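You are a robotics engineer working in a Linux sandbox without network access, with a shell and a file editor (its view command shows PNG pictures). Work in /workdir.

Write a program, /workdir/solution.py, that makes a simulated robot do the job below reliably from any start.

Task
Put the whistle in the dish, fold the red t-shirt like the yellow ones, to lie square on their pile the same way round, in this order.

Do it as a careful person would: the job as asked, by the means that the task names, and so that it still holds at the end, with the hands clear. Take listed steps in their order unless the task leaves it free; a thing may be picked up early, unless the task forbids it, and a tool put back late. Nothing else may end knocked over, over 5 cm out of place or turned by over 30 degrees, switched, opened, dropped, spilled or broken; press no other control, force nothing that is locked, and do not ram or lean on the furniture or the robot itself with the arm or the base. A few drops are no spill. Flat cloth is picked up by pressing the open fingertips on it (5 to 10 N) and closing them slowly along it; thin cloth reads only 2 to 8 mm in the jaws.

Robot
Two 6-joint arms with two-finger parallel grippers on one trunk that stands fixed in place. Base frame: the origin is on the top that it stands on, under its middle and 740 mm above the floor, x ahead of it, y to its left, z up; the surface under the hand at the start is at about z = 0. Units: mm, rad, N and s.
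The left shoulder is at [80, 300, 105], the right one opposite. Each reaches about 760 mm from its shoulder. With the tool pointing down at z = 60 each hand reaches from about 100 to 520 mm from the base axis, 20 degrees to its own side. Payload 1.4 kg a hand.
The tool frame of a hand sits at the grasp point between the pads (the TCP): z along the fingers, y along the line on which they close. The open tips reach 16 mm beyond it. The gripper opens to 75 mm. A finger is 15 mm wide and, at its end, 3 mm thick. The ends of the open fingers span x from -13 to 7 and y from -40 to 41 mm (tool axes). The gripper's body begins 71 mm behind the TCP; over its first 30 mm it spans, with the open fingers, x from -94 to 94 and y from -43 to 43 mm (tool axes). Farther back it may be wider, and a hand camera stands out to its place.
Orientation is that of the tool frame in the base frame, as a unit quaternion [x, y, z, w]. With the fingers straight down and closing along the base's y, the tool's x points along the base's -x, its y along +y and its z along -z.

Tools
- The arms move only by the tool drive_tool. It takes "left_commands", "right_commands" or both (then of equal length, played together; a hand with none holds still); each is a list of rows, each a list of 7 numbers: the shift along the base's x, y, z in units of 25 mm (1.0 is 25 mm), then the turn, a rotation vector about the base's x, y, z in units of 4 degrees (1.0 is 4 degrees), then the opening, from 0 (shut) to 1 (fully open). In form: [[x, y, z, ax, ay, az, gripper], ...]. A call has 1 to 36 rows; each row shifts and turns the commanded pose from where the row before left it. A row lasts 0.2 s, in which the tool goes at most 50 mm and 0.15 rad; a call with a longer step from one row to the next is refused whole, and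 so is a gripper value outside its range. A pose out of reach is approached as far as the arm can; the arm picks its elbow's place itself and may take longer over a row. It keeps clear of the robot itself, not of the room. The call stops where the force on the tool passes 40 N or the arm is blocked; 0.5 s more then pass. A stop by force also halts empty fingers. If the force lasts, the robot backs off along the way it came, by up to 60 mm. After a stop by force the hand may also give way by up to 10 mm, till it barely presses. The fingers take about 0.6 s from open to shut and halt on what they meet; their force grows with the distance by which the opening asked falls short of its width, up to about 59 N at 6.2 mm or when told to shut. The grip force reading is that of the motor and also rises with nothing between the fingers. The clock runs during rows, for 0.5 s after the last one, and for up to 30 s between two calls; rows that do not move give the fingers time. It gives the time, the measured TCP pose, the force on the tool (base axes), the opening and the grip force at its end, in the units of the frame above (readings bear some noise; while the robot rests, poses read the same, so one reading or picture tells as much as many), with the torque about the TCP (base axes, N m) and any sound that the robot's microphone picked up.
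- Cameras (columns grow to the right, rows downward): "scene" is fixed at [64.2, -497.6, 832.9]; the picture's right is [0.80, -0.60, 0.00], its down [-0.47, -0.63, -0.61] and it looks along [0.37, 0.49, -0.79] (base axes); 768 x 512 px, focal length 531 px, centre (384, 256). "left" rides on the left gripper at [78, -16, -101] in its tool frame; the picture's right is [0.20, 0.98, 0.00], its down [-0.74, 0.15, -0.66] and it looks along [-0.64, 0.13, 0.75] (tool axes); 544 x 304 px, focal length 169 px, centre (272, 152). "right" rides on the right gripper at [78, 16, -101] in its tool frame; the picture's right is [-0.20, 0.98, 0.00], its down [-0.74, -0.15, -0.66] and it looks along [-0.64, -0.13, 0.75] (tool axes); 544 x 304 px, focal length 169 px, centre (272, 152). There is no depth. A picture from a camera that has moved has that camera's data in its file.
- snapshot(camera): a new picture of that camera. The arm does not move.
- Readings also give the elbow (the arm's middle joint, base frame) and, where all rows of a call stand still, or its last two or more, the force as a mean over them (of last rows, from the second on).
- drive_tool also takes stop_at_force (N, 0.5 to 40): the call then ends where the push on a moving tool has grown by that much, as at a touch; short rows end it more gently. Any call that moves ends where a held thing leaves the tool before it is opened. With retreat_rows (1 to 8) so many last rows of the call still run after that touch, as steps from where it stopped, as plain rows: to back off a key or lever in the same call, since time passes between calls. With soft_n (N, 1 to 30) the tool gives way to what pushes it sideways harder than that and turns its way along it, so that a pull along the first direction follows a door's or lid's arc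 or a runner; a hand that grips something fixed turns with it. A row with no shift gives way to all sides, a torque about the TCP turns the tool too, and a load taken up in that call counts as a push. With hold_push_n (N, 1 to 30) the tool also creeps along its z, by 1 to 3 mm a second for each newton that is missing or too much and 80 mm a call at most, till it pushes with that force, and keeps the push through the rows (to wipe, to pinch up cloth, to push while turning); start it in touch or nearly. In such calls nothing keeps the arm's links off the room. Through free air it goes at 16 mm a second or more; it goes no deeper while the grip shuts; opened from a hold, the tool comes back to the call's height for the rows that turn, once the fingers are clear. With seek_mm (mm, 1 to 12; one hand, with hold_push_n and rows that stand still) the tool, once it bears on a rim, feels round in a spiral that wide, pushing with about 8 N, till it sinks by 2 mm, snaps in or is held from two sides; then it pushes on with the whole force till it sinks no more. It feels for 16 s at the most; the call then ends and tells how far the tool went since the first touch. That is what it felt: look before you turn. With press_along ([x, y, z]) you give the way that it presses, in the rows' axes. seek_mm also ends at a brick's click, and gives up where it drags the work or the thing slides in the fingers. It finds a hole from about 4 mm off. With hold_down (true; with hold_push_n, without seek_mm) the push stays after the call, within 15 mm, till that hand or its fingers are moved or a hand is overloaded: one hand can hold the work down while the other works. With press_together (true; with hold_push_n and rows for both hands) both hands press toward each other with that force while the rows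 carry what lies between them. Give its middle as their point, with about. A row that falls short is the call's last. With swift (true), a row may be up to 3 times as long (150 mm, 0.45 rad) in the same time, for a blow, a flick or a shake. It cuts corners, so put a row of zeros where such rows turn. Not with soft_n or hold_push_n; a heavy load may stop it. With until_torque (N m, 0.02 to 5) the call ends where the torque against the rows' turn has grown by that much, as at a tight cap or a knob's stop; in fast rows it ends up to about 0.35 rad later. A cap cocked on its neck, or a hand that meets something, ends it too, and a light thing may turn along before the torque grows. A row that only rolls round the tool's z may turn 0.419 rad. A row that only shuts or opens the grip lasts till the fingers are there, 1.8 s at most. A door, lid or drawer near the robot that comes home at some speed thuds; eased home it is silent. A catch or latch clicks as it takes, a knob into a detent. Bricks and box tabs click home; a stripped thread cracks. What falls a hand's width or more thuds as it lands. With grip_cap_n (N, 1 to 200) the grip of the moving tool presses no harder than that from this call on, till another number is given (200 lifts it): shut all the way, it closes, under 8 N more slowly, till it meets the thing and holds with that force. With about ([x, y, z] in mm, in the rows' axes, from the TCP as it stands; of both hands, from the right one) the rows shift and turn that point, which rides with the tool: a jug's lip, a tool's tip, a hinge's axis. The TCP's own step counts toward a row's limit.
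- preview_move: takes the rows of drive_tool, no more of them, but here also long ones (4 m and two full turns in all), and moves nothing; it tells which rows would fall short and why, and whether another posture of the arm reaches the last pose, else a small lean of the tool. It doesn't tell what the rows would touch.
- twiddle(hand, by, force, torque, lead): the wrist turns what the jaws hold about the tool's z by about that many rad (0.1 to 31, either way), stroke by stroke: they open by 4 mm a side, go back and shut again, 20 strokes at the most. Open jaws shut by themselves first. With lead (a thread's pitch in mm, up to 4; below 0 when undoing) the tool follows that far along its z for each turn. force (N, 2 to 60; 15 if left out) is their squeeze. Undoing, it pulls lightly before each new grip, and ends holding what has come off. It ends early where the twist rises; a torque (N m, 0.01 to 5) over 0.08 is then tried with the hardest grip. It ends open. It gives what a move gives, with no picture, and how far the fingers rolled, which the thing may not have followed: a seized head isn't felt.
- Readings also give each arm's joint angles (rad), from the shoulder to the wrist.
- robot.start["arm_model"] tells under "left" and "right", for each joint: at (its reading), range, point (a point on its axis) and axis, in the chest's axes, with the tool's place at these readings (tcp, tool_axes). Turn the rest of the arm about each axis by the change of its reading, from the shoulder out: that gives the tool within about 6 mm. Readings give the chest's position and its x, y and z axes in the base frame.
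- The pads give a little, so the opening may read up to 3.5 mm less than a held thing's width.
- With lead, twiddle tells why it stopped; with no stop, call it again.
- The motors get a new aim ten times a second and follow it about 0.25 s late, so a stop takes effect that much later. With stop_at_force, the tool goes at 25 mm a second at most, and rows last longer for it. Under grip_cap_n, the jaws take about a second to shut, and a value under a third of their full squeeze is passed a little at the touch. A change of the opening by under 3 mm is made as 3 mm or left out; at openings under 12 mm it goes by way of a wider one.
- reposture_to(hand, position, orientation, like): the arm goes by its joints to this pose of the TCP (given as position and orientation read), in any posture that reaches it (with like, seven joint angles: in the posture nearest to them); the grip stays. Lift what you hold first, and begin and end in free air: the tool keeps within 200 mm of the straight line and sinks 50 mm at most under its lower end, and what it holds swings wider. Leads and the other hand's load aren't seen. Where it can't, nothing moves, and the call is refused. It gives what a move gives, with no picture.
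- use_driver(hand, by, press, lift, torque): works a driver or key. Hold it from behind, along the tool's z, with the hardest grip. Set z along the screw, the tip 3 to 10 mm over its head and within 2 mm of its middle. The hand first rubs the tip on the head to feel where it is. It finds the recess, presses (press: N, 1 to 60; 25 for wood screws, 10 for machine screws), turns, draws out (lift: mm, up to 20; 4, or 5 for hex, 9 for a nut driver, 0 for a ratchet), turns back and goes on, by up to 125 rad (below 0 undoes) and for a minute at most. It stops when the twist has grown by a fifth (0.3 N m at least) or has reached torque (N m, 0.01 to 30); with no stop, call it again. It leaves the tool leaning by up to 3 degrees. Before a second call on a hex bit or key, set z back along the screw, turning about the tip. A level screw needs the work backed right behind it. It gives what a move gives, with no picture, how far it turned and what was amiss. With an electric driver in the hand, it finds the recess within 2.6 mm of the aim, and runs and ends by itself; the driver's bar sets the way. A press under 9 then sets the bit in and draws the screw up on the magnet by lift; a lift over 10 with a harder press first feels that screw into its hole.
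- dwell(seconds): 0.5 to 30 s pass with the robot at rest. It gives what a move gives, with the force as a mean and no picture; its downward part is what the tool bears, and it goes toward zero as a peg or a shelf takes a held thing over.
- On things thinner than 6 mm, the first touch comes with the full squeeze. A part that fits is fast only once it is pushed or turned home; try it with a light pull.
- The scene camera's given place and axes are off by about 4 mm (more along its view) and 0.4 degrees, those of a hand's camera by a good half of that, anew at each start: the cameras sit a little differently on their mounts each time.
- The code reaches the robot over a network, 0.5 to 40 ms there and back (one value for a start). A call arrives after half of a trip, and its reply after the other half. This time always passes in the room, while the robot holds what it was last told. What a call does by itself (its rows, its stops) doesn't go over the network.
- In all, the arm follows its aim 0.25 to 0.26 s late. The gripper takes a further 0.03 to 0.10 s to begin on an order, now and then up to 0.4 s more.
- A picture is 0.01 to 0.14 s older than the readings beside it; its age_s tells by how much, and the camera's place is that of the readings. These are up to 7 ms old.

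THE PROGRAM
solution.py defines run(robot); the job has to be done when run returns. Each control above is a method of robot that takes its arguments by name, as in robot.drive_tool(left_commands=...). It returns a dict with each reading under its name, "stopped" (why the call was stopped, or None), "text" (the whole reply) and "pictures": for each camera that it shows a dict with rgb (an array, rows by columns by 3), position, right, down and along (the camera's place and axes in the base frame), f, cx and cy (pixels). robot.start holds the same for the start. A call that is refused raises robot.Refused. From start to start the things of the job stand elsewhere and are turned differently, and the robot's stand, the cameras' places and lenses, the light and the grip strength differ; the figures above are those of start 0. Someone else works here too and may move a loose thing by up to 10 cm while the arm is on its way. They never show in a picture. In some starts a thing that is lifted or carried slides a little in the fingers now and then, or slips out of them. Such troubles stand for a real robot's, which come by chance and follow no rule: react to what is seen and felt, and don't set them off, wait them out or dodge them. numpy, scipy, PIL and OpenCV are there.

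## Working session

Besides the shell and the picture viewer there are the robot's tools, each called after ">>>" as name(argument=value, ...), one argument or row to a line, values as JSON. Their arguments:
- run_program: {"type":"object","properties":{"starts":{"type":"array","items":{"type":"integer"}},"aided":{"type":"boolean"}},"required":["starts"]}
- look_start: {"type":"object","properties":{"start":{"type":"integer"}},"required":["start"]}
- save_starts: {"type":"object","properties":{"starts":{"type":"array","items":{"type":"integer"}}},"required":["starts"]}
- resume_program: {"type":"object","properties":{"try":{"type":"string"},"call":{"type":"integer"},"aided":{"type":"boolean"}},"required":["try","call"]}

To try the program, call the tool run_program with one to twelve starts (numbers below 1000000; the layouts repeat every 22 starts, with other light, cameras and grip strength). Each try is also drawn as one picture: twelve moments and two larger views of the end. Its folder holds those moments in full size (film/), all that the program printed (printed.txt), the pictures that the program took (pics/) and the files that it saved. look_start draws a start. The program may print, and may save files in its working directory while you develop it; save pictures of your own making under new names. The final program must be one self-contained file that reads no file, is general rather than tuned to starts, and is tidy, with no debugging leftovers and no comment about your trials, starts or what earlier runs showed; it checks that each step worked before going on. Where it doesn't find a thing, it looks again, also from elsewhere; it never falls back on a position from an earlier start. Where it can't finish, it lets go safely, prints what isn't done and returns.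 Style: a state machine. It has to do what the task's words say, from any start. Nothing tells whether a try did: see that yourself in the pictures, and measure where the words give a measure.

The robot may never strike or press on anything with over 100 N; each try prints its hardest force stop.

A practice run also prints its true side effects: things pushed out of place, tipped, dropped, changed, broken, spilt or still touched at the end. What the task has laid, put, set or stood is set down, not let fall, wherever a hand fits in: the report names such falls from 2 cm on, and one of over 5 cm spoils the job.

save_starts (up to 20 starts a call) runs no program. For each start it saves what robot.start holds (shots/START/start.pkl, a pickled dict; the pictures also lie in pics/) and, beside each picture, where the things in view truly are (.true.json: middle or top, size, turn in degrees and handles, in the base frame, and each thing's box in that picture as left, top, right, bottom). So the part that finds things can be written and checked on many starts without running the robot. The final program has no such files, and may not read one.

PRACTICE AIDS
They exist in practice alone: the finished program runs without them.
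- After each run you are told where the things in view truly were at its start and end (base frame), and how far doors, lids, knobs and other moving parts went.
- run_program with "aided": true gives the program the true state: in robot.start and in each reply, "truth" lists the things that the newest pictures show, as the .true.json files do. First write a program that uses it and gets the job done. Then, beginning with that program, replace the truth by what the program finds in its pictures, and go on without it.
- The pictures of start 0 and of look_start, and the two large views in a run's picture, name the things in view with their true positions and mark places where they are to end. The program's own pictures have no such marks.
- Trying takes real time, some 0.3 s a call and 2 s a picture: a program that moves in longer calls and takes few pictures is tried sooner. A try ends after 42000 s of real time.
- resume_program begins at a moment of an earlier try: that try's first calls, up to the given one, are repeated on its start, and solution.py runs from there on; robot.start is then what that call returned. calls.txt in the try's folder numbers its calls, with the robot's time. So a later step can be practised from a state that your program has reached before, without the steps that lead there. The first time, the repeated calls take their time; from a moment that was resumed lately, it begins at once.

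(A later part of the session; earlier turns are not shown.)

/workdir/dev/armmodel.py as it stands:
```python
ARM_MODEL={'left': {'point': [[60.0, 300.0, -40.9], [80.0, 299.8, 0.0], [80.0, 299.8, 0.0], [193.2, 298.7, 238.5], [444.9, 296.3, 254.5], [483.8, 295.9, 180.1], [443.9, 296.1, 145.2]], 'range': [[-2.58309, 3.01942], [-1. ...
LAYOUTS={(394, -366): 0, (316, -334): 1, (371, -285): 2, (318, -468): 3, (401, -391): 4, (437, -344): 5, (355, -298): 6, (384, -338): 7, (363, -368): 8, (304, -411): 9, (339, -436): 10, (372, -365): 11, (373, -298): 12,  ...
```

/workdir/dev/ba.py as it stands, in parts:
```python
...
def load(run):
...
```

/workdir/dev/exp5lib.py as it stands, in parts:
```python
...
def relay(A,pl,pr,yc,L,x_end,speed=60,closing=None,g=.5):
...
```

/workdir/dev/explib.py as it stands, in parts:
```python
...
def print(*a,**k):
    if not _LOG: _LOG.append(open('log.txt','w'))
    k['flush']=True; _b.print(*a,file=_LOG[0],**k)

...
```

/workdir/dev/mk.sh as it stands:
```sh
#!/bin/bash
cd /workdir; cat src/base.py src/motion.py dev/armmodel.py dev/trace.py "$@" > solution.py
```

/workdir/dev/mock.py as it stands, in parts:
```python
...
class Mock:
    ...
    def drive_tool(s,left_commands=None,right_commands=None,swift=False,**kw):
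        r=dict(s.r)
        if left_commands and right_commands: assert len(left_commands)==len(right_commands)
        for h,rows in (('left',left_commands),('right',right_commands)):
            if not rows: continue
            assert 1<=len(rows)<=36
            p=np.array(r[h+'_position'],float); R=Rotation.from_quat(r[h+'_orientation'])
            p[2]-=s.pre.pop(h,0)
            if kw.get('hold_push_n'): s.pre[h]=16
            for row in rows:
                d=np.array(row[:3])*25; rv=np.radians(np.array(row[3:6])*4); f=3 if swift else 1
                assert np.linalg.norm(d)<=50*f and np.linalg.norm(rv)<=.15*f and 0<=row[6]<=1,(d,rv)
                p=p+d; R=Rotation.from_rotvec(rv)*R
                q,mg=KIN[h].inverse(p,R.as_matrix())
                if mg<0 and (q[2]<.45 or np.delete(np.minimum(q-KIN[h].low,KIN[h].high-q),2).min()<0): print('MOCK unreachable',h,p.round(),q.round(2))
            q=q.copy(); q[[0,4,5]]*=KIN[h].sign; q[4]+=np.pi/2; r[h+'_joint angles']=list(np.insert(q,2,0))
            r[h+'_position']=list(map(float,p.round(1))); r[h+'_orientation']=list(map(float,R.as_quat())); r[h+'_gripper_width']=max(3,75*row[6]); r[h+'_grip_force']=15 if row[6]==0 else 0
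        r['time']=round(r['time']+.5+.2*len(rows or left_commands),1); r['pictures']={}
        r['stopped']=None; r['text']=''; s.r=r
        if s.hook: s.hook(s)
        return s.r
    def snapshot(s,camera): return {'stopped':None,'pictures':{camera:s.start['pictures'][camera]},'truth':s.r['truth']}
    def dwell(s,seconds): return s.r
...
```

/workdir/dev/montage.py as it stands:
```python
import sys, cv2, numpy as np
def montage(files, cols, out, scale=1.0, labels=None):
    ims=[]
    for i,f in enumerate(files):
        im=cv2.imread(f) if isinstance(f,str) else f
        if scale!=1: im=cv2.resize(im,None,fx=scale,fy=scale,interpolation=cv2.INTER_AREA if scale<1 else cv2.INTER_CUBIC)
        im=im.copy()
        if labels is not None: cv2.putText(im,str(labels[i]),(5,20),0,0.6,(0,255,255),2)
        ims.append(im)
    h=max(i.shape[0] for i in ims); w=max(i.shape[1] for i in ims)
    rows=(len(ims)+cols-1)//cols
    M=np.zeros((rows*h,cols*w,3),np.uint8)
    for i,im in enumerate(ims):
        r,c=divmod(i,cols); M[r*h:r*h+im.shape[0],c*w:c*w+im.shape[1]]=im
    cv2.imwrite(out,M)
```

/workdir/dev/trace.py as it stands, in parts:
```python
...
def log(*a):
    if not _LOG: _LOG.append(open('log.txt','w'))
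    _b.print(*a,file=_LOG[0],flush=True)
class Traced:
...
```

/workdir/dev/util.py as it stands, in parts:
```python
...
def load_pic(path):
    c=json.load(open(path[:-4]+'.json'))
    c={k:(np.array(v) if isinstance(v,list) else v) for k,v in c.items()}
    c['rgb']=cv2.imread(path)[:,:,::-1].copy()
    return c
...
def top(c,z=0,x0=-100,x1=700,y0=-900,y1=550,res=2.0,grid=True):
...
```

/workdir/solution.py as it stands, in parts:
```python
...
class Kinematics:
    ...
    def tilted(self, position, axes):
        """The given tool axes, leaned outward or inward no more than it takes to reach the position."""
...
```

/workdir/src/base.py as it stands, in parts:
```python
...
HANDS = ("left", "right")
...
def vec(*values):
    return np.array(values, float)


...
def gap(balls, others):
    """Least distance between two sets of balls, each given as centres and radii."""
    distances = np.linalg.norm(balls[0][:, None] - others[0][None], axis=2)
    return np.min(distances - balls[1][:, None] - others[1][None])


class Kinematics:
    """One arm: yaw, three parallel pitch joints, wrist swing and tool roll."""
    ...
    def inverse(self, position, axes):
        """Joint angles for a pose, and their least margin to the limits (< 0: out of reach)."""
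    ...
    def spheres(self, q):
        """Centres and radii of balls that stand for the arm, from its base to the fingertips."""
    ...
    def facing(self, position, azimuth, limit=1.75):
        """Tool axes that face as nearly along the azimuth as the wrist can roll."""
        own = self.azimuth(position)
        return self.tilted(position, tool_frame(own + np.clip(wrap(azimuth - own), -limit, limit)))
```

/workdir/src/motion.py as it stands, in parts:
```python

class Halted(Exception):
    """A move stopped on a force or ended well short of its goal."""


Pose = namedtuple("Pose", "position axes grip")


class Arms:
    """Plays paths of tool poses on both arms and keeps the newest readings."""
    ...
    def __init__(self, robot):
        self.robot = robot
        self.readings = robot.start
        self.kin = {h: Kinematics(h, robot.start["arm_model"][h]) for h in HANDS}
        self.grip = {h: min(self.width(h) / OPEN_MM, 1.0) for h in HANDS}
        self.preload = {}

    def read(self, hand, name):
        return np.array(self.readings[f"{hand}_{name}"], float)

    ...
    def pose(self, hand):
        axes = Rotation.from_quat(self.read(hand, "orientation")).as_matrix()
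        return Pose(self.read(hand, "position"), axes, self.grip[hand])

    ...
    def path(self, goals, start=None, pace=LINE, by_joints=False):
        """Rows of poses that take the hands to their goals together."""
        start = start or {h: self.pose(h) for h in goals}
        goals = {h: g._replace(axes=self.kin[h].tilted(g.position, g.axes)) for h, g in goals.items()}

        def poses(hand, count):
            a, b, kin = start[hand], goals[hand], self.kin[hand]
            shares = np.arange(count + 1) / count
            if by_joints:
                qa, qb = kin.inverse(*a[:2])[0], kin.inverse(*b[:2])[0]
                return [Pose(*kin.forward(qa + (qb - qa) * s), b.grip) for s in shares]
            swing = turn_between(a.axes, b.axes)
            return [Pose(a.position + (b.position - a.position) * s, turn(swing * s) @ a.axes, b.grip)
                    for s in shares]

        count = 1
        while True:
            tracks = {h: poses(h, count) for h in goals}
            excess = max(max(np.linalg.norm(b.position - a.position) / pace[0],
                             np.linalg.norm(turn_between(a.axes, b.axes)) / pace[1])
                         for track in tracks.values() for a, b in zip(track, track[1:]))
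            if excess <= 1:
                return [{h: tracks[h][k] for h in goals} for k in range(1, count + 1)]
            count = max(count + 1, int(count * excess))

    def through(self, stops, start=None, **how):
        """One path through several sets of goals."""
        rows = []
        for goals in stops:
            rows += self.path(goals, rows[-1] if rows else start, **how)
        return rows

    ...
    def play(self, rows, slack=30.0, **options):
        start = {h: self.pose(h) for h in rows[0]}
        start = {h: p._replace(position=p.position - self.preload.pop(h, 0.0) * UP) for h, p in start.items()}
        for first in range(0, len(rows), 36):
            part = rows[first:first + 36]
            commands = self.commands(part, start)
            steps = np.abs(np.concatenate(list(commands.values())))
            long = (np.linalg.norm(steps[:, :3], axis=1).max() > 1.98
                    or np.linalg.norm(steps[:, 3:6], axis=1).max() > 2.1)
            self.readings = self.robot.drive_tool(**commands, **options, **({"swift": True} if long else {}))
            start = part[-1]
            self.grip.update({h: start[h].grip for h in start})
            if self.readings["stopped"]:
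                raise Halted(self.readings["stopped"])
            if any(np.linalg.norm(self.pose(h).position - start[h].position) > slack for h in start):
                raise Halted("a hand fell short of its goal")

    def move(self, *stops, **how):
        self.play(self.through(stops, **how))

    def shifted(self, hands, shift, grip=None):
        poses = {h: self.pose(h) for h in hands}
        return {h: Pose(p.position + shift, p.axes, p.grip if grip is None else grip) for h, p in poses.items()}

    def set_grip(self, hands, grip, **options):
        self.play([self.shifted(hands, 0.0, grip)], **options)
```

```bash
cd /workdir && cut -c1-400 runs/010_start4/log.txt; python3 - <<'E'
import sys; sys.path[:0]=['src','dev']
from base import *
from armmodel import ARM_MODEL
K={h:Kinematics(h,ARM_MODEL[h]) for h in HANDS}
for pl,pr in (((290,-110),(482,-130)),((482,-130),(290,-110))):
  for al in (-150,-120,-90,-60,-30,0,30):
    o=[]
    for ar in (-70,-40,-10,20,50,80,110):
        S={}
        for h,p,a in (('left',pl,al),('right',pr,ar)):
            p=vec(*p,80); S[h]=K[h].spheres(K[h].inverse(p,K[h].facing(p,np.radians(a)))[0])
        o.append(int(gap(S['left'],S['right'])))
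    print(al,o)
E
```

```text
plan left [ 290. -110.   20.] (np.float64(0.18), np.float64(354.0))
plan right [ 482. -130.   20.] (np.float64(0.24), np.float64(369.0))
[1] w2 t38.3 | l [287, -111, 99] F[-4, 3, 0] w37.8 g0 | r [490, -140, 116] F[5, 0, -1] w37.4 g0  right hand out of reach, approached as far as the arm can: row 11 (row 11: the arm would meet the other arm; short by 43.0 mm and 0.157 rad) the left forearm leant on something, up to 11 N
-150 [17, 10, 1, -6, -18, -25, -23]
-120 [3, -2, -12, -22, -34, -40, -36]
-90 [2, -6, -17, -27, -40, -44, -38]
-60 [9, 0, -13, -22, -36, -39, -38]
-30 [12, 5, -5, -17, -31, -38, -35]
0 [21, 13, 1, -10, -25, -31, -26]
30 [38, 29, 17, 5, -9, -16, -14]
-150 [-31, -46, -62, -63, -57, -53, -35]
-120 [-30, -45, -61, -61, -55, -52, -36]
-90 [-19, -34, -50, -52, -46, -43, -26]
-60 [0, -15, -32, -35, -33, -28, -10]
-30 [22, 6, -11, -17, -16, -11, 6]
0 [31, 25, 6, -1, -2, 3, 20]
30 [38, 31, 15, 7, 5, 11, 28]
```

```bash
cd /workdir && cat > dev/exp5.py <<'E'
def run(robot):
    robot=Traced(robot); A=Arms(robot)
    relay(A,(262,-138),(180,-418),-170,345,205)
    robot.dwell(seconds=.5)
E
dev/mk.sh dev/exp5lib.py dev/exp5.py && python3 dev/mock.py 4 | cut -c1-150 | grep MOCK
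```

```text
(no output)
```

>>> resume_program(
  try="006_start4",
  call=30,
  aided=true,
)

```text
start 4: the program ran to its end; ended at 62 s after 20 calls; force stops 0; side effects: none; picture: runs/011_start4/film.png
truly, at the start (base frame, mm): whistle middle [488.0, 130.0, 11.0], turned 105.0 degrees; dish top [506.0, 265.0, 4.0], turned -18.0 degrees; red t-shirt middle [401.0, -391.0, 28.0], its own corners (two of the hem, then the upper outer ends) [[405.0, -331.0, 36.0], [426.0, -384.0, 1.0], [391.0, -445.0, 1.0], [363.0, -290.0, 15.0]], the middle of its top edge [341.0, -391.0, 2.0], 20% lying open; dish middle [506.0, 265.0, 9.0], turned -18.0 degrees; folded yellow t-shirt middle [289.0, 207.0, 39.0], turned 91.0 degrees; folded yellow t-shirt middle [285.0, 209.0, 18.0], turned 90.0 degrees; laundry board middle [288.0, 208.0, 4.0], turned 91.0 degrees
truly, at the end (base frame, mm): whistle middle [488.0, 130.0, 11.0], turned 105.0 degrees; dish top [506.0, 265.0, 4.0], turned -18.0 degrees; red t-shirt middle [312.0, -143.0, 5.0], its own corners (two of the hem, then the upper outer ends) [[175.0, -353.0, 11.0], [424.0, -353.0, 2.0], [542.0, -37.0, 10.0], [197.0, -119.0, 13.0]], the middle of its top edge [301.0, 61.0, 2.0], 82% lying open
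```

```bash
cd /workdir && R=$(ls runs | tail -1); cut -c1-220 runs/$R/log.txt; cat > dev/show.py <<'E'
import sys; sys.path.insert(0,'/workdir/dev')
from util import *
# raw scene pictures while holding, rectified when the hands are free
run=sys.argv[1]; fs=sorted(glob.glob(f'/workdir/runs/{run}/pics/*_scene.png'))
if fs[0].endswith('000_scene.png'): fs=fs[1:]
st=[json.load(open(f)) for f in sorted(glob.glob(f'/workdir/runs/{run}/state_*.json'))]; st=[s for s in st if s['camera']=='scene']
fs=fs[-len(st):]; ims=[]; box=eval(os.environ.get('BOX','(80,620,-560,90)'))
for f,s in zip(fs,st):
    c=load_pic(f)
    if min(s['left_gripper_width'],s['right_gripper_width'])<20: ims.append(cv2.resize(c['rgb'][:,30:-120,::-1],(500,415),interpolation=cv2.INTER_AREA))
    else: ims.append(cv2.resize(top(c,z=float(os.environ.get('Z',10)),x0=box[0],x1=box[1],y0=box[2],y1=box[3],res=(box[3]-box[2])/500),(500,415)))
montage(ims,3,'/workdir/dev/m0.png',1,[os.path.basename(f)[:3] for f in fs])
E
python3 dev/show.py $R
```

```text
plan left [ 262. -138.   20.] (np.float64(0.25), np.float64(254.0))
plan right [ 180. -418.   20.] (np.float64(0.11), np.float64(254.0))
[1] w2 t37.6 | l [267, -135, 85] F[-2, 3, -2] w37.8 g0 | r [180, -410, 81] F[1, 0, 1] w37.4 g0 
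[2] snap 1 left 
[3] snap 2 right 
[4] w8 t39.2 | l [261, -134, 27] F[0, -1, 0] w37.8 g0 | r [180, -422, 26] F[1, 0, 0] w37.4 g0 
[5] w99 t46.9 | l [258, -133, 25] F[0, -1, 7] w3.8 g36 | r [186, -424, 24] F[0, 0, 7] w3.1 g57 
[6] snap 3 left 
[7] snap 4 right 
[8] w139 t49.4 | l [393, -38, 396] F[0, 0, 0] w3.2 g58 | r [385, -311, 402] F[-1, 1, -2] w3.0 g58  right hand out of reach, approached as far as the arm can: row 7 (row 7: joint 4 at its end (1 is at the shoulder); short
[9] w148 t50.1 | l [395, -24, 398] F[2, -2, 3] w3.2 g58 | r [386, -321, 401] F[0, 1, 2] w3.0 g58 
[10] w158 t50.8 | l [397, -13, 398] F[2, -1, 2] w3.2 g58 | r [383, -332, 402] F[0, 1, 1] w3.0 g58 
[11] w168 t51.5 | l [398, -1, 399] F[2, -2, 2] w3.2 g58 | r [385, -344, 400] F[0, 1, -3] w3.0 g58 
[12] w179 t52.3 | l [398, 4, 399] F[1, -4, 2] w3.2 g58 | r [386, -350, 400] F[1, 3, 1] w3.0 g58 
[13] snap 5 scene {'own_corners': [[382.0, -350.0, 399.0], [412.0, -351.0, 153.0], [442.0, -55.0, 58.0], [377.0, -112.0, 362.0]], 'neck': [424.0, 41.0, 288.0], 'lies_open': 0.18, 'top_z': 405.0}
[14] w236 t56.0 | l [209, 1, 38] F[1, -5, 0] w3.0 g58 | r [210, -346, 35] F[2, 2, 0] w2.9 g58 
[15] snap 6 scene {'own_corners': [[205.0, -342.0, 30.0], [424.0, -353.0, 2.0], [543.0, -38.0, 10.0], [203.0, -111.0, 13.0]], 'neck': [302.0, 65.0, 2.0], 'lies_open': 0.8, 'top_z': 38.0}
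[16] w245 t57.0 | l [206, 9, 40] F[0, 0, 0] w34.0 g0 | r [208, -351, 34] F[0, 0, 0] w33.8 g0 
[17] w253 t58.1 | l [205, 16, 107] F[1, 0, -1] w34.0 g0 | r [207, -350, 105] F[-1, 0, -1] w33.8 g0 
[18] w255 t60.8 | l [202, 511, 442] F[0, -1, 1] w38.0 g0 | r [196, -512, 444] F[0, 0, -2] w37.9 g0 
[19] snap 7 scene {'own_corners': [[175.0, -353.0, 11.0], [424.0, -353.0, 2.0], [542.0, -37.0, 10.0], [197.0, -119.0, 13.0]], 'neck': [301.0, 61.0, 2.0], 'lies_open': 0.82, 'top_z': 32.0}
[20] w256 t61.9 | l [201, 512, 442] F[0, -1, -1] w38.0 g0 | r [196, -512, 444] F[1, 0, -2] w37.9 g0 
```

View /workdir/dev/m0.png

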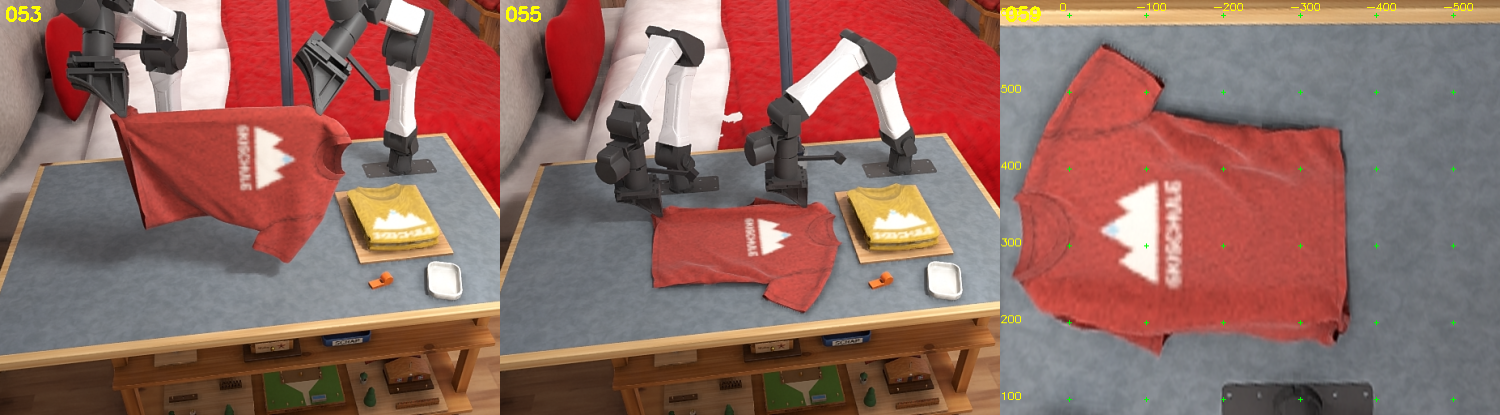

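```bash
cd /workdir && cat > src/base.py <<'E'
from collections import namedtuple

import cv2
import numpy as np
from scipy import ndimage, optimize
from scipy.spatial.transform import Rotation

HANDS = ("left", "right")
UP = np.array([0.0, 0.0, 1.0])
OPEN_MM = 75.0


def vec(*values):
    return np.array(values, float)


def at_height(point, z):
    return vec(point[0], point[1], z)


def norm(v):
    return np.linalg.norm(v, axis=-1)


def unit(v):
    return np.asarray(v, float) / max(norm(v), 1e-9)


def heading(angle):
    return np.stack([np.cos(angle), np.sin(angle), np.zeros_like(angle, float)], axis=-1)


def bearing(v):
    return np.arctan2(v[..., 1], v[..., 0])


def wrap(angle, period=2 * np.pi):
    return (angle + period / 2) % period - period / 2


def other(hand):
    return "left" if hand == "right" else "right"


def turn(rotvec):
    return Rotation.from_rotvec(rotvec).as_matrix()


def turn_between(r0, r1):
    return Rotation.from_matrix(r1 @ r0.T).as_rotvec()


def tool_frame(azimuth, lean=0.0):
    """Fingers down, leaning toward the azimuth and closing across it."""
    angles = np.stack(np.broadcast_arrays(azimuth, np.pi - lean), axis=-1)
    return Rotation.from_euler("ZY", angles).as_matrix()


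def gap(centres, radii, other_centres, other_radii):
    """Least distance between two sets of balls; leading axes are kept."""
    distances = norm(centres[..., :, None, :] - other_centres[..., None, :, :])
    return (distances - radii[:, None] - other_radii).min(axis=(-1, -2))


class Kinematics:
    """One arm: yaw, three parallel pitch joints, wrist swing and tool roll. Takes stacks of poses."""

    UPPER, FORE, WRIST, BEND = 264.0, 252.2, 74.0, 0.2402
    SHOULDER = (20.0, 105.0)
    TOOL = vec(44.0, 0.0, 166.3)
    RADII = vec(45, 45, 51, 55, 55, 55, 55, 45, 52, 52, 52, 52, 25, 64, 26, 26, 26, 8, 10, 36, 10)

    def __init__(self, hand, model):
        self.sign = -1.0 if hand == "left" else 1.0
        self.base = at_height(model["point"][0], 0.0)
        limits = np.delete(np.array(model["range"]), 2, axis=0)
        limits[0] = np.sort(self.sign * limits[0])
        limits[2, 0] = self.BEND + 0.4
        limits[4] -= np.pi / 2
        self.low, self.high = limits.T
        self.hand_balls = np.array([[0, 0, -160], [0, 0, -120], [0, 0, -85], [80, 16 * self.sign, -101],
                                    [45, 8 * self.sign, -101], [0, 0, -45], [0, 0, -5]])

    def from_readings(self, angles):
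        q = np.delete(np.array(angles, float), 2)
        q[4] -= np.pi / 2
        q[[0, 4, 5]] *= self.sign
        return q

    def links(self, q):
        """Shoulder, elbow, wrist, swing joint and TCP, and the tool's axes."""
        yaw, lift, elbow, wrist, swing, roll = np.moveaxis(q, -1, 0)
        out = heading(yaw)
        points = [self.base + self.SHOULDER[0] * out + self.SHOULDER[1] * UP]
        pitches = (lift, lift + elbow - self.BEND, lift + elbow + wrist)
        for length, pitch in zip((self.UPPER, self.FORE, self.WRIST), pitches):
            points.append(points[-1] + length * (np.sin(pitch)[..., None] * out + np.cos(pitch)[..., None] * UP))
        axes = (turn(yaw[..., None] * UP)
                @ Rotation.from_euler("YXZ", np.stack([pitches[2], swing, roll], axis=-1)).as_matrix())
        return points + [points[-1] + axes @ self.TOOL], axes

    def forward(self, q):
        points, axes = self.links(q)
        return points[-1], axes

    def inverse(self, position, axes):
        """Joint angles for a pose, and their least margin to the limits (< 0: out of reach)."""
        swing = position - axes @ self.TOOL - self.base
        yaw = bearing(swing)
        out = np.einsum("...i,...ij->...j", heading(yaw), axes)
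        side = np.einsum("...i,...ij->...j", heading(yaw + np.pi / 2), axes)
        pitch = wrap(np.arctan2(out[..., 2], axes[..., 2, 2]) - 0.75 * np.pi) + 0.75 * np.pi
        r = norm(swing[..., :2]) - self.SHOULDER[0] - self.WRIST * np.sin(pitch)
        z = swing[..., 2] - self.SHOULDER[1] - self.WRIST * np.cos(pitch)
        cosine = (r * r + z * z - self.UPPER ** 2 - self.FORE ** 2) / (2 * self.UPPER * self.FORE)
        elbow = np.arccos(np.clip(cosine, -1, 1))
        lift = np.arctan2(r, z) - np.arctan2(self.FORE * np.sin(elbow), self.UPPER + self.FORE * np.cos(elbow))
        q = np.stack([yaw, lift, elbow + self.BEND, pitch - lift - elbow - self.BEND,
                      -np.arcsin(np.clip(side[..., 2], -1, 1)), np.arctan2(side[..., 0], side[..., 1])], axis=-1)
        return q, np.minimum(q - self.low, self.high - q).min(axis=-1) - np.maximum(cosine - 1, 0)

    def azimuth(self, position):
        return bearing(position - self.base)

    def balls(self, q):
        """Centres of balls of RADII that stand for the arm, from its base to the fingertips."""
        (shoulder, elbow, wrist, swing, tcp), axes = self.links(q)
        shares = (0.2, 0.4, 0.6, 0.8, 1.0)
        return np.stack([0 * tcp + self.base + z * UP for z in (30, 65)] + [shoulder]
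                        + [shoulder + s * (elbow - shoulder) for s in shares]
                        + [elbow + s * (wrist - elbow) for s in shares]
                        + [swing] + [tcp + axes @ ball for ball in self.hand_balls], axis=-2)
E
cat > src/plan.py <<'E'


class Stuck(Exception):
    """A step could not be planned or did not work."""


Pose = namedtuple("Pose", "position axes grip")


class Planner:
    """Picks tool orientations that are in reach and keep the arms clear of the room and of each other."""

    RADII = Kinematics.RADII
    TILTS = np.concatenate([np.zeros((1, 3))] + [
        np.radians(size) * heading(np.linspace(0, 2 * np.pi, min(4 + size // 2, 30), endpoint=False))
        for size in range(5, 116, 5)])

    def __init__(self, model):
        self.kin = {h: Kinematics(h, model[h]) for h in HANDS}
        self.trunk = np.array([[0.0, 0.0, z] for z in range(20, 800, 50)])
        self.obstacles = self.trunk

    def keep_off(self, points):
        self.obstacles = np.vstack([self.trunk, points])

    def options(self, hand, positions, axes, costs):
        """The candidates that suit one arm alone, cheapest first: index, cost and balls."""
        kin = self.kin[hand]
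        q, margin = kin.inverse(positions, axes)
        index = np.flatnonzero(margin > 0.1)
        if len(index) == 0:
            raise Stuck("a place is out of reach")
        index = index[np.argsort(costs[index])][:200]
        balls = kin.balls(q[index])
        radii = np.maximum(self.RADII, 22)
        own = gap(balls[:, 12:], self.RADII[12:], balls[:, :6], self.RADII[:6])
        room = gap(balls[:, 3:19], radii[3:19], self.obstacles, np.full(len(self.obstacles), 30.0))
        table = (balls[:, 3:19, 2] - radii[3:19]).min(axis=1) - 10
        costs = costs[index] + np.maximum(10 - np.minimum.reduce([own, room, table]), 0) / 10
        order = np.argsort(costs)[:90]
        return index[order], costs[order], balls[order]

    def choose(self, candidates, fixed=None):
        """The cheapest candidate of each hand such that the arms stay apart, and the cost."""
        found = {h: self.options(h, *c) for h, c in candidates.items()}
        hands = list(found)
        first = found[hands[0]]
        second = found[hands[1]] if len(hands) == 2 else (None, np.zeros(1), None if fixed is None else fixed[None])
        total = first[1][:, None] + second[1]
        best = (np.inf, (0, 0))
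        pairs = np.transpose(np.unravel_index(np.argsort(total, axis=None), total.shape))
        for i, j in (part.T for part in np.array_split(pairs, 1 + len(pairs) // 150)):
            if total[i[0], j[0]] >= best[0]:
                break
            apart = 99 if second[2] is None else gap(first[2][i, 7:], self.RADII[7:], second[2][j, 3:], self.RADII[3:])
            costs = total[i, j] + np.maximum(20 - apart, 0) / 10
            best = min(best, (costs.min(), (i[costs.argmin()], j[costs.argmin()])))
        return {h: found[h][0][k] for h, k in zip(hands, best[1])}, best[0]

    def carry(self, positions, azimuths, grip=0.0, fixed=None):
        """Poses at these positions, as upright and as near to these azimuths as the arms allow."""
        candidates = {}
        for hand, position in positions.items():
            own = self.kin[hand].azimuth(position)
            azimuth = own + np.clip(wrap(azimuths[hand] - own), -1.75, 1.75)
            candidates[hand] = (position, turn(self.TILTS) @ tool_frame(azimuth), norm(self.TILTS))
        picks, _ = self.choose(candidates, fixed)
        return {h: Pose(positions[h], candidates[h][1][k], grip) for h, k in picks.items()}

    def pinch(self, points, closing, later=None, strictness=1.0, fixed=None):
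        """Poses with both fingertips on the points, closing near this direction; their azimuths; the cost.

        later gives, for each hand, where it will go and how far it should have turned by then."""
        steps = np.meshgrid(np.radians(np.arange(-180, 180, 15)), np.radians(np.arange(-30, 41, 5)))
        azimuth, lean = closing + steps[0].ravel(), steps[1].ravel()
        axes = tool_frame(azimuth, lean)
        candidates = {}
        for hand, point in points.items():
            kin = self.kin[hand]
            costs = (strictness * np.abs(wrap(azimuth + np.pi / 2 - closing, np.pi)) + np.abs(lean)
                     + 0.1 * np.abs(wrap(azimuth - kin.azimuth(point))))
            if later:
                goal, swing = later[hand]
                costs += 0.5 * np.maximum(np.abs(wrap(azimuth + swing - kin.azimuth(goal))) - 1.75, 0)
            hover = kin.inverse(point + 60 * UP, axes)[1]
            candidates[hand] = (point - 10 * axes[:, :, 2] * vec(1, 1, 0), axes, costs + 0.2 * (hover < 0.1))
        picks, cost = self.choose(candidates, fixed)
        return ({h: Pose(candidates[h][0][k], axes[k], 0.0) for h, k in picks.items()},
                {h: azimuth[k] for h, k in picks.items()}, cost)

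    def raised(self, pose, hand, shift):
        """The pose shifted, leaning no more than it has to for that."""
        position, axes = pose.position + shift, turn(self.TILTS) @ pose.axes
        pick = self.options(hand, position, axes, norm(self.TILTS))[0][0]
        return Pose(position, axes[pick], pose.grip)
E
python3 - <<'E'
s=open('/workdir/src/motion.py').read()
s=s.replace('''class Halted(Exception):
    """A move stopped on a force or ended well short of its goal."""


Pose = namedtuple("Pose", "position axes grip")


''','')
s=s.replace("Halted","Stuck")
s=s.replace('''        self.kin = {h: Kinematics(h, robot.start["arm_model"][h]) for h in HANDS}
''','''        self.plan = Planner(robot.start["arm_model"])
        self.kin = self.plan.kin
''')
s=s.replace('''        goals = {h: g._replace(axes=self.kin[h].tilted(g.position, g.axes)) for h, g in goals.items()}
''','')
s=s.replace("np.linalg.norm(steps[:, :3], axis=1)","norm(steps[:, :3])").replace("np.linalg.norm(steps[:, 3:6], axis=1)","norm(steps[:, 3:6])").replace("np.linalg.norm","norm")
open('/workdir/src/motion.py','w').write(s)
E
cat > dev/mk.sh <<'E'
#!/bin/bash
cd /workdir; cat src/base.py src/plan.py src/motion.py dev/armmodel.py dev/trace.py "$@" > solution.py
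E
cat > dev/exp5lib.py <<'E'

PARK={'left':vec(1.0,-.3,1.0,1.3,0,0),'right':vec(-1.0,-.3,1.0,1.3,0,0)}
def setup(robot):
    robot=Traced(robot); A=Arms(robot)
    A.plan.keep_off(np.array([[289+x,207+y,22] for x in (-90,-30,30,90) for y in (-70,0,70)]))
    return robot,A
def park(A,hands=HANDS):
    A.move({h:Pose(*A.kin[h].forward(PARK[h]),.5) for h in hands},pace=A.QUICK,by_joints=True)
def pinch(A,T,g=.5,push=6,snap=True,rows=4):
    T={h:p._replace(grip=g) for h,p in T.items()}
    A.move({h:A.plan.raised(p,h,60*UP-30*p.axes[:,2]*vec(1,1,0)) for h,p in T.items()},pace=A.QUICK,by_joints=True)
    if snap:
        for h in T: A.robot.snapshot(camera=h)
    r=A.path({h:A.plan.raised(p,h,24*UP) for h,p in T.items()},pace=(25,.14)); r+=A.path(T,r[-1],pace=(8.1,.14))
    A.play(r)
    A.play([A.shifted(T,0.,g)]*3+[A.shifted(T,vec(1.,0,0)*(k%2),g*(1-k/rows)) for k in range(1,rows+1)]+[A.shifted(T,0.,0)],hold_push_n=push)
    A.preload={h:16 for h in T}
    if snap:
        for h in T: A.robot.snapshot(camera=h)
def arc(a,b,height,z1,n=6,z0=20):
    return [vec(*(a+(b-a)*(1-np.cos(t))/2)[:2],z0+(z1-z0)*t/np.pi+height*np.sin(t)) for t in np.linspace(0,np.pi,n+1)]
def release(A,hands,g=.45):
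    A.set_grip(hands,g)
    P={h:A.pose(h) for h in hands}
    A.move({h:p._replace(position=p.position-25*p.axes[:,2]) for h,p in P.items()},{h:A.plan.raised(p,h,-30*p.axes[:,2]+45*UP) for h,p in P.items()},pace=(30,.14))
def fold(A,moves,closing,z1=32,g=.5,hk=.4,z=22,step=40,weight=1.0):
    P={h:arc(vec(*a,0),vec(*b,0),hk*norm(vec(*a)-vec(*b)),z1,z0=z) for h,(a,b) in moves.items()}
    T,az,cost=A.plan.pinch({h:P[h][0] for h in moves},closing,{h:(P[h][-1],0) for h in moves},weight); log('fold',cost,az)
    stops=[A.plan.carry({h:P[h][k] for h in moves},az) for k in range(1,7)]
    pinch(A,T,g=g)
    A.move(*stops,pace=(step,.14))
    A.robot.snapshot(camera='scene')
    release(A,list(moves))
    park(A,list(moves)); A.robot.snapshot(camera='scene')
def relay(A,pl,pr,yc,L,x_end,speed=60,closing=None,g=.5,n=4):
    pl,pr=vec(*pl,22),vec(*pr,22); d=pl-pr; a0=bearing(d); w=norm(d)/2; c0=(pl+pr)/2; tw=wrap(np.pi/2-a0)
    T,az,cost=A.plan.pinch({'left':pl,'right':pr},a0+np.pi/2 if closing is None else closing,{h:(vec(x_end,yc+s*w,0),tw) for h,s in (('left',1),('right',-1))},.5); log('relay',cost,az)
    def both(c,s,w):
        return A.plan.carry({'left':c+heading(a0+tw*s)*w,'right':c-heading(a0+tw*s)*w},{h:az[h]+tw*s for h in HANDS})
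    top=vec(400,yc,L+60)
    stops=[both(c0+(top-c0)*s,s,w-5) for s in (.15,.4,.7,1)]
    pinch(A,T,g=g)
    A.move(*stops,pace=(70,.25))
    for k in range(n):
        f=(A.read('right','force')[1]-A.read('left','force')[1])/2
        if f>3: break
        P={h:A.pose(h) for h in HANDS}
        A.move({h:P[h]._replace(position=P[h].position+vec(0,12*s,0)) for h,s in (('left',1),('right',-1))})
    A.robot.snapshot(camera='scene')
    w=(A.pose('left').position[1]-A.pose('right').position[1])/2-3
    a=vec(x_end+L+25,yc,L+35); b=vec(x_end,yc,30)
    rows=A.through([both(a,1,w)],pace=(48,.2))
    rows+=A.through([both(a+(b-a)*s,1,w) for s in (.25,.5,.75,1)],rows[-1],pace=(speed,.25))
    A.play(rows)
    release(A,HANDS); park(A); A.robot.snapshot(camera='scene')
E
cat > dev/exp5.py <<'E'
def run(robot):
    robot,A=setup(robot)
    relay(A,(420,25),(222,15),-130,385,170,n=2)
    robot.dwell(seconds=.5)
E
dev/mk.sh dev/exp5lib.py dev/exp5.py && time python3 dev/mock.py 4 | cut -c1-150 | grep -v snap
```

```text
=== start 4
relay 0.8196511955081681 {'left': np.float64(3.715653603204948), 'right': np.float64(0.05046217401685582)}
[1] w0 t2.3 | l [420, 25, 82] F[0, 0, -1] w37.5 g0 | r [212, 14, 82] F[0, 0, 0] w37.5 g0  
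[4] w0 t3.8 | l [420, 25, 22] F[0, 0, -1] w37.5 g0 | r [219, 15, 22] F[0, 0, 0] w37.5 g0  
[5] w0 t5.9 | l [420, 25, 22] F[0, 0, -1] w3 g15 | r [219, 15, 22] F[0, 0, 0] w3 g15  
[8] w0 t8.6 | l [400, -36, 445] F[0, 0, -1] w3 g15 | r [400, -224, 445] F[0, 0, 0] w3 g15  
[9] w0 t9.3 | l [400, -24, 445] F[0, 0, -1] w3 g15 | r [400, -236, 445] F[0, 0, 0] w3 g15  
[10] w0 t10.0 | l [400, -12, 445] F[0, 0, -1] w3 g15 | r [400, -248, 445] F[0, 0, 0] w3 g15  
[12] w0 t13.9 | l [170, -15, 30] F[0, 0, -1] w3 g15 | r [170, -245, 30] F[0, 0, 0] w3 g15  
[13] w0 t14.6 | l [170, -15, 30] F[0, 0, -1] w33.75 g0 | r [170, -245, 30] F[0, 0, 0] w33.75 g0  
[14] w0 t15.7 | l [170, -15, 105] F[0, 0, -1] w33.75 g0 | r [170, -245, 105] F[0, 0, 0] w33.75 g0  
[15] w0 t18.2 | l [197, 514, 443] F[0, 0, -1] w37.5 g0 | r [197, -514, 443] F[0, 0, 0] w37.5 g0  
[17] w0 t18.2 | l [197, 514, 443] F[0, 0, -1] w37.5 g0 | r [197, -514, 443] F[0, 0, 0] w37.5 g0  

real	0m0.844s
user	0m0.801s
sys	0m0.125s
```

```bash
cd /workdir && sed -i 's/(420,25),(222,15)/(428,22),(215,12)/' dev/exp5.py && dev/mk.sh dev/exp5lib.py dev/exp5.py && tail -3 runs/011_start4/calls.txt
```

```text
48 60.8 s drive_tool
49 60.8 s snapshot
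50 61.9 s dwell
```

>>> resume_program(
  try="011_start4",
  call=50,
  aided=true,
)

```text
start 4: the program ran to its end; ended at 93 s after 17 calls; force stops 0; side effects: none; picture: runs/012_start4/film.png
truly, at the start (base frame, mm): whistle middle [488.0, 130.0, 11.0], turned 105.0 degrees; dish top [506.0, 265.0, 4.0], turned -18.0 degrees; red t-shirt middle [401.0, -391.0, 28.0], its own corners (two of the hem, then the upper outer ends) [[405.0, -331.0, 36.0], [426.0, -384.0, 1.0], [391.0, -445.0, 1.0], [363.0, -290.0, 15.0]], the middle of its top edge [341.0, -391.0, 2.0], 20% lying open; dish middle [506.0, 265.0, 9.0], turned -18.0 degrees; folded yellow t-shirt middle [289.0, 207.0, 39.0], turned 91.0 degrees; folded yellow t-shirt middle [285.0, 209.0, 18.0], turned 90.0 degrees; laundry board middle [288.0, 208.0, 4.0], turned 91.0 degrees
truly, at the end (base frame, mm): whistle middle [488.0, 130.0, 11.0], turned 105.0 degrees; dish top [506.0, 265.0, 4.0], turned -18.0 degrees; red t-shirt middle [337.0, -141.0, 6.0], its own corners (two of the hem, then the upper outer ends) [[551.0, -295.0, 4.0], [558.0, -21.0, 4.0], [262.0, 32.0, 1.0], [288.0, -337.0, 1.0]], the middle of its top edge [146.0, -140.0, 2.0], 87% lying open
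```

```bash
cd /workdir && R=$(ls runs | tail -1); cut -c1-220 runs/$R/log.txt; BOX="(100,640,-470,180)" python3 dev/show.py $R
```

```text
relay 0.8218224800590781 {'left': np.float64(-0.7384842547562398), 'right': np.float64(0.04691390864120848)}
[1] w2 t64.2 | l [412, 29, 95] F[0, 0, -1] w38.0 g0 | r [209, 17, 89] F[0, 1, 0] w37.9 g0 
[2] snap 1 left 
[3] snap 2 right 
[4] w9 t66.0 | l [436, 22, 24] F[0, 0, 1] w38.0 g0 | r [221, 7, 22] F[0, 1, 2] w37.9 g0 
[5] w119 t78.1 | l [435, 20, 20] F[0, -1, 8] w2.3 g32 | r [220, 6, 22] F[0, 0, 7] w2.3 g22 
[6] snap 3 left 
[7] snap 4 right 
[8] w146 t81.4 | l [408, -29, 436] F[4, -2, 2] w2.3 g32 | r [404, -232, 442] F[0, 0, 0] w2.3 g23 
[9] w151 t82.3 | l [407, -18, 436] F[0, -1, -1] w2.3 g32 | r [404, -242, 443] F[1, 1, 1] w2.3 g22 
[10] w156 t83.0 | l [406, -6, 437] F[1, -2, 3] w2.3 g32 | r [404, -253, 444] F[0, 2, 2] w2.3 g22 
[11] snap 5 scene {'own_corners': [[419.0, -317.0, 86.0], [456.0, -101.0, 41.0], [399.0, 2.0, 324.0], [418.0, -264.0, 327.0]], 'neck': [395.0, -155.0, 420.0], 'lies_open': 0.16, 'top_z': 450.0}
[12] w185 t86.8 | l [168, -15, 35] F[2, -2, 1] w2.2 g32 | r [174, -244, 39] F[1, 1, 1] w2.2 g22 
[13] w192 t87.9 | l [166, -11, 34] F[0, 0, -1] w34.2 g0 | r [172, -246, 38] F[1, 0, 1] w34.2 g0 
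[14] w196 t89.0 | l [164, -4, 105] F[-1, 1, -1] w34.2 g0 | r [165, -253, 109] F[0, 0, -1] w34.2 g0 
[15] w198 t91.5 | l [205, 508, 452] F[1, 0, -3] w37.2 g0 | r [198, -518, 448] F[0, 1, 1] w37.2 g0 
[16] snap 6 scene {'own_corners': [[551.0, -295.0, 4.0], [558.0, -21.0, 4.0], [262.0, 32.0, 1.0], [288.0, -337.0, 1.0]], 'neck': [146.0, -140.0, 2.0], 'lies_open': 0.87, 'top_z': 34.0}
[17] w200 t92.5 | l [204, 508, 453] F[-1, -2, -2] w37.2 g0 | r [197, -518, 448] F[1, 1, -1] w37.2 g0 
```

View /workdir/dev/m0.png

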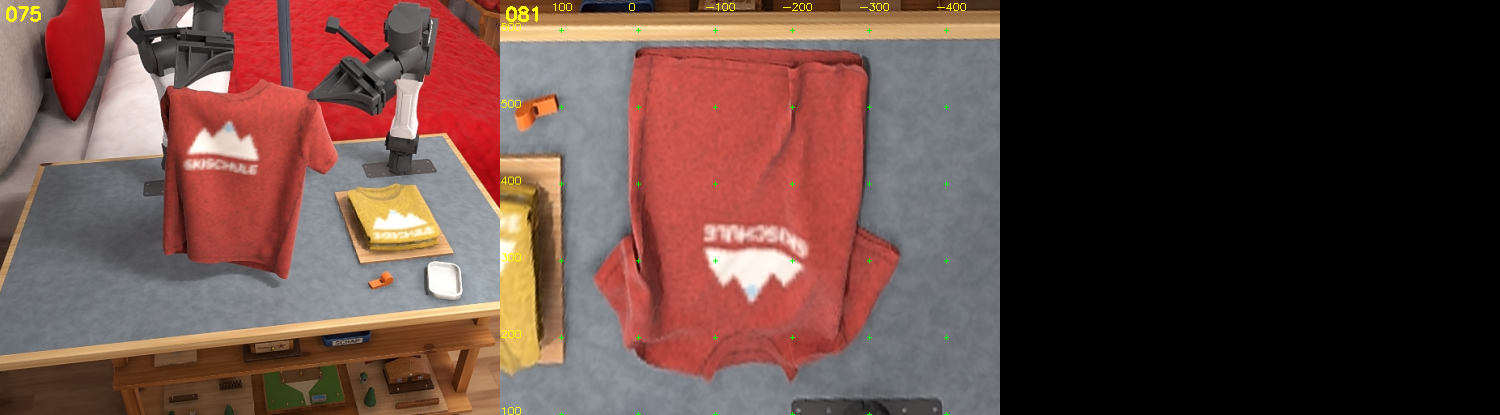

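```bash
cd /workdir && cat > dev/exp5.py <<'E'
def run(robot):
    robot,A=setup(robot)
    relay(A,(552,-12),(548,-275),-155,410,170,n=3)
    robot.dwell(seconds=.5)
E
dev/mk.sh dev/exp5lib.py dev/exp5.py && python3 dev/mock.py 4 | cut -c1-150 | grep -E "MOCK|relay"; tail -1 runs/012_start4/calls.txt
```

```text
relay 1.3600970561958317 {'left': np.float64(5.220779803057251), 'right': np.float64(1.5555883738691598)}
67 92.5 s dwell
```

>>> resume_program(
  try="012_start4",
  call=67,
  aided=true,
)

```text
start 4: the program crashed; ended at 110 s after 15 calls; force stops 0; side effects: ski tee is still touched; picture: runs/013_start4/film.png
truly, at the start (base frame, mm): whistle middle [488.0, 130.0, 11.0], turned 105.0 degrees; dish top [506.0, 265.0, 4.0], turned -18.0 degrees; red t-shirt middle [401.0, -391.0, 28.0], its own corners (two of the hem, then the upper outer ends) [[405.0, -331.0, 36.0], [426.0, -384.0, 1.0], [391.0, -445.0, 1.0], [363.0, -290.0, 15.0]], the middle of its top edge [341.0, -391.0, 2.0], 20% lying open; dish middle [506.0, 265.0, 9.0], turned -18.0 degrees; folded yellow t-shirt middle [289.0, 207.0, 39.0], turned 91.0 degrees; folded yellow t-shirt middle [285.0, 209.0, 18.0], turned 90.0 degrees; laundry board middle [288.0, 208.0, 4.0], turned 91.0 degrees
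truly, at the end (base frame, mm): whistle middle [488.0, 130.0, 11.0], turned 105.0 degrees; dish top [506.0, 265.0, 4.0], turned -18.0 degrees; red t-shirt middle [382.0, -148.0, 7.0], its own corners (two of the hem, then the upper outer ends) [[198.0, -304.0, 20.0], [149.0, -31.0, 5.0], [440.0, 27.0, 1.0], [503.0, -355.0, 5.0]], the middle of its top edge [581.0, -110.0, 13.0], 86% lying open; folded yellow t-shirt middle [289.0, 207.0, 39.0], turned 91.0 degrees; folded yellow t-shirt middle [285.0, 209.0, 18.0], turned 90.0 degrees; laundry board middle [288.0, 208.0, 4.0], turned 91.0 degrees; spares board middle [330.0, -350.0, -326.0], turned 90.0 degrees; handmill base middle [330.0, -100.0, -241.0], turned 90.0 degrees; scrap tin middle [330.0, 100.0, -315.0], turned 90.0 degrees; dish middle [506.0, 265.0, 9.0], turned -18.0 degrees
Traceback (most recent call last):
  File "solution.py", line 423, in run
    relay(A,(552,-12),(548,-275),-155,410,170,n=3)
    ~~~~~^^^^^^^^^^^^^^^^^^^^^^^^^^^^^^^^^^^^^^^^^
  File "solution.py", line 420, in relay
    release(A,HANDS); park(A); A.robot.snapshot(camera='scene')
    ~~~~~~~^^^^^^^^^
  File "solution.py", line 390, in release
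    A.move({h:p._replace(position=p.position-25*p.axes[:,2]) for h,p in P.items()},{h:A.plan.raised(p,h,-30*p.axes[:,2]+45*UP) for h,p in P.items()},pace=(30,.14))
    ~~~~~~^^^^^^^^^^^^^^^^^^^^^^^^^^^^^^^^^^^^^^^^^^^^^^^^^^^^^^^^^^^^^^^^^^^^^^^^^^^^^^^^^^^^^^^^^^^^^^^^^^^^^^^^^^^^^^^^^^^^^^^^^^^^^^^^^^^^^^^^^^^^^^^^^^^^^^^^^
  File "solution.py", line 324, in move
    self.play(self.through(stops, **how))
    ~~~~~~~~~^^^^^^^^^^^^^^^^^^^^^^^^^^^^
  File "solution.py", line 321, in play
    raise Stuck("a hand fell short of its goal")
<run_path>.Stuck: a hand fell short of its goal
```

```bash
cd /workdir && R=$(ls runs | tail -1); cut -c1-220 runs/$R/log.txt; BOX="(100,640,-470,180)" python3 dev/show.py $R; tail -1 runs/$R/calls.txt
```

```text
relay 1.3600970561958317 {'left': np.float64(5.220779803057251), 'right': np.float64(1.5555883738691598)}
[1] w2 t95.3 | l [528, 14, 84] F[-2, 1, 0] w37.2 g0 | r [551, -275, 86] F[-4, -1, -2] w37.2 g0 
[2] snap 1 left 
[3] snap 2 right 
[4] w7 t96.9 | l [556, -4, 28] F[0, 0, 1] w37.2 g0 | r [548, -274, 21] F[-5, -1, -1] w37.2 g0 
[5] w20 t99.0 | l [562, -13, 26] F[-4, 2, 4] w1.9 g32 | r [549, -274, 14] F[0, 1, 6] w1.8 g29 
[6] snap 3 left 
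[7] snap 4 right 
[8] w41 t102.0 | l [398, -30, 460] F[1, -1, 0] w1.8 g32 | r [404, -279, 463] F[0, 0, -1] w1.8 g29 
[9] w46 t102.9 | l [400, -20, 455] F[-1, -1, -1] w1.8 g32 | r [400, -292, 469] F[1, 1, 1] w1.8 g28 
[10] w50 t103.6 | l [398, -7, 459] F[0, -1, 2] w1.8 g32 | r [400, -302, 470] F[0, 1, 1] w1.8 g28 
[11] w54 t104.4 | l [400, 5, 460] F[2, -1, 3] w1.8 g33 | r [400, -315, 470] F[0, 1, 2] w1.8 g28 
[12] snap 5 scene {'own_corners': [[406.0, -301.0, 476.0], [412.0, -26.0, 445.0], [378.0, 0.0, 95.0], [482.0, -325.0, 121.0]], 'neck': [437.0, -184.0, 36.0], 'lies_open': 0.15, 'top_z': 479.0}
[13] w80 t108.5 | l [171, -9, 34] F[0, -2, 0] w1.8 g31 | r [176, -315, 34] F[1, 1, 1] w1.8 g28 
[14] w86 t109.5 | l [168, -2, 33] F[1, -2, 1] w33.8 g0 | r [176, -316, 34] F[0, 0, 1] w33.8 g0 
[15] w90 t110.2 | l [164, 6, 54] F[1, 1, -1] w33.8 g0 | r [173, -316, 34] F[0, 0, 1] w33.8 g0  right hand out of reach, approached as far as the arm can: row 1 (row 1: the arm would meet the robot's body; short by 24.0 m
82 110.2 s drive_tool
```

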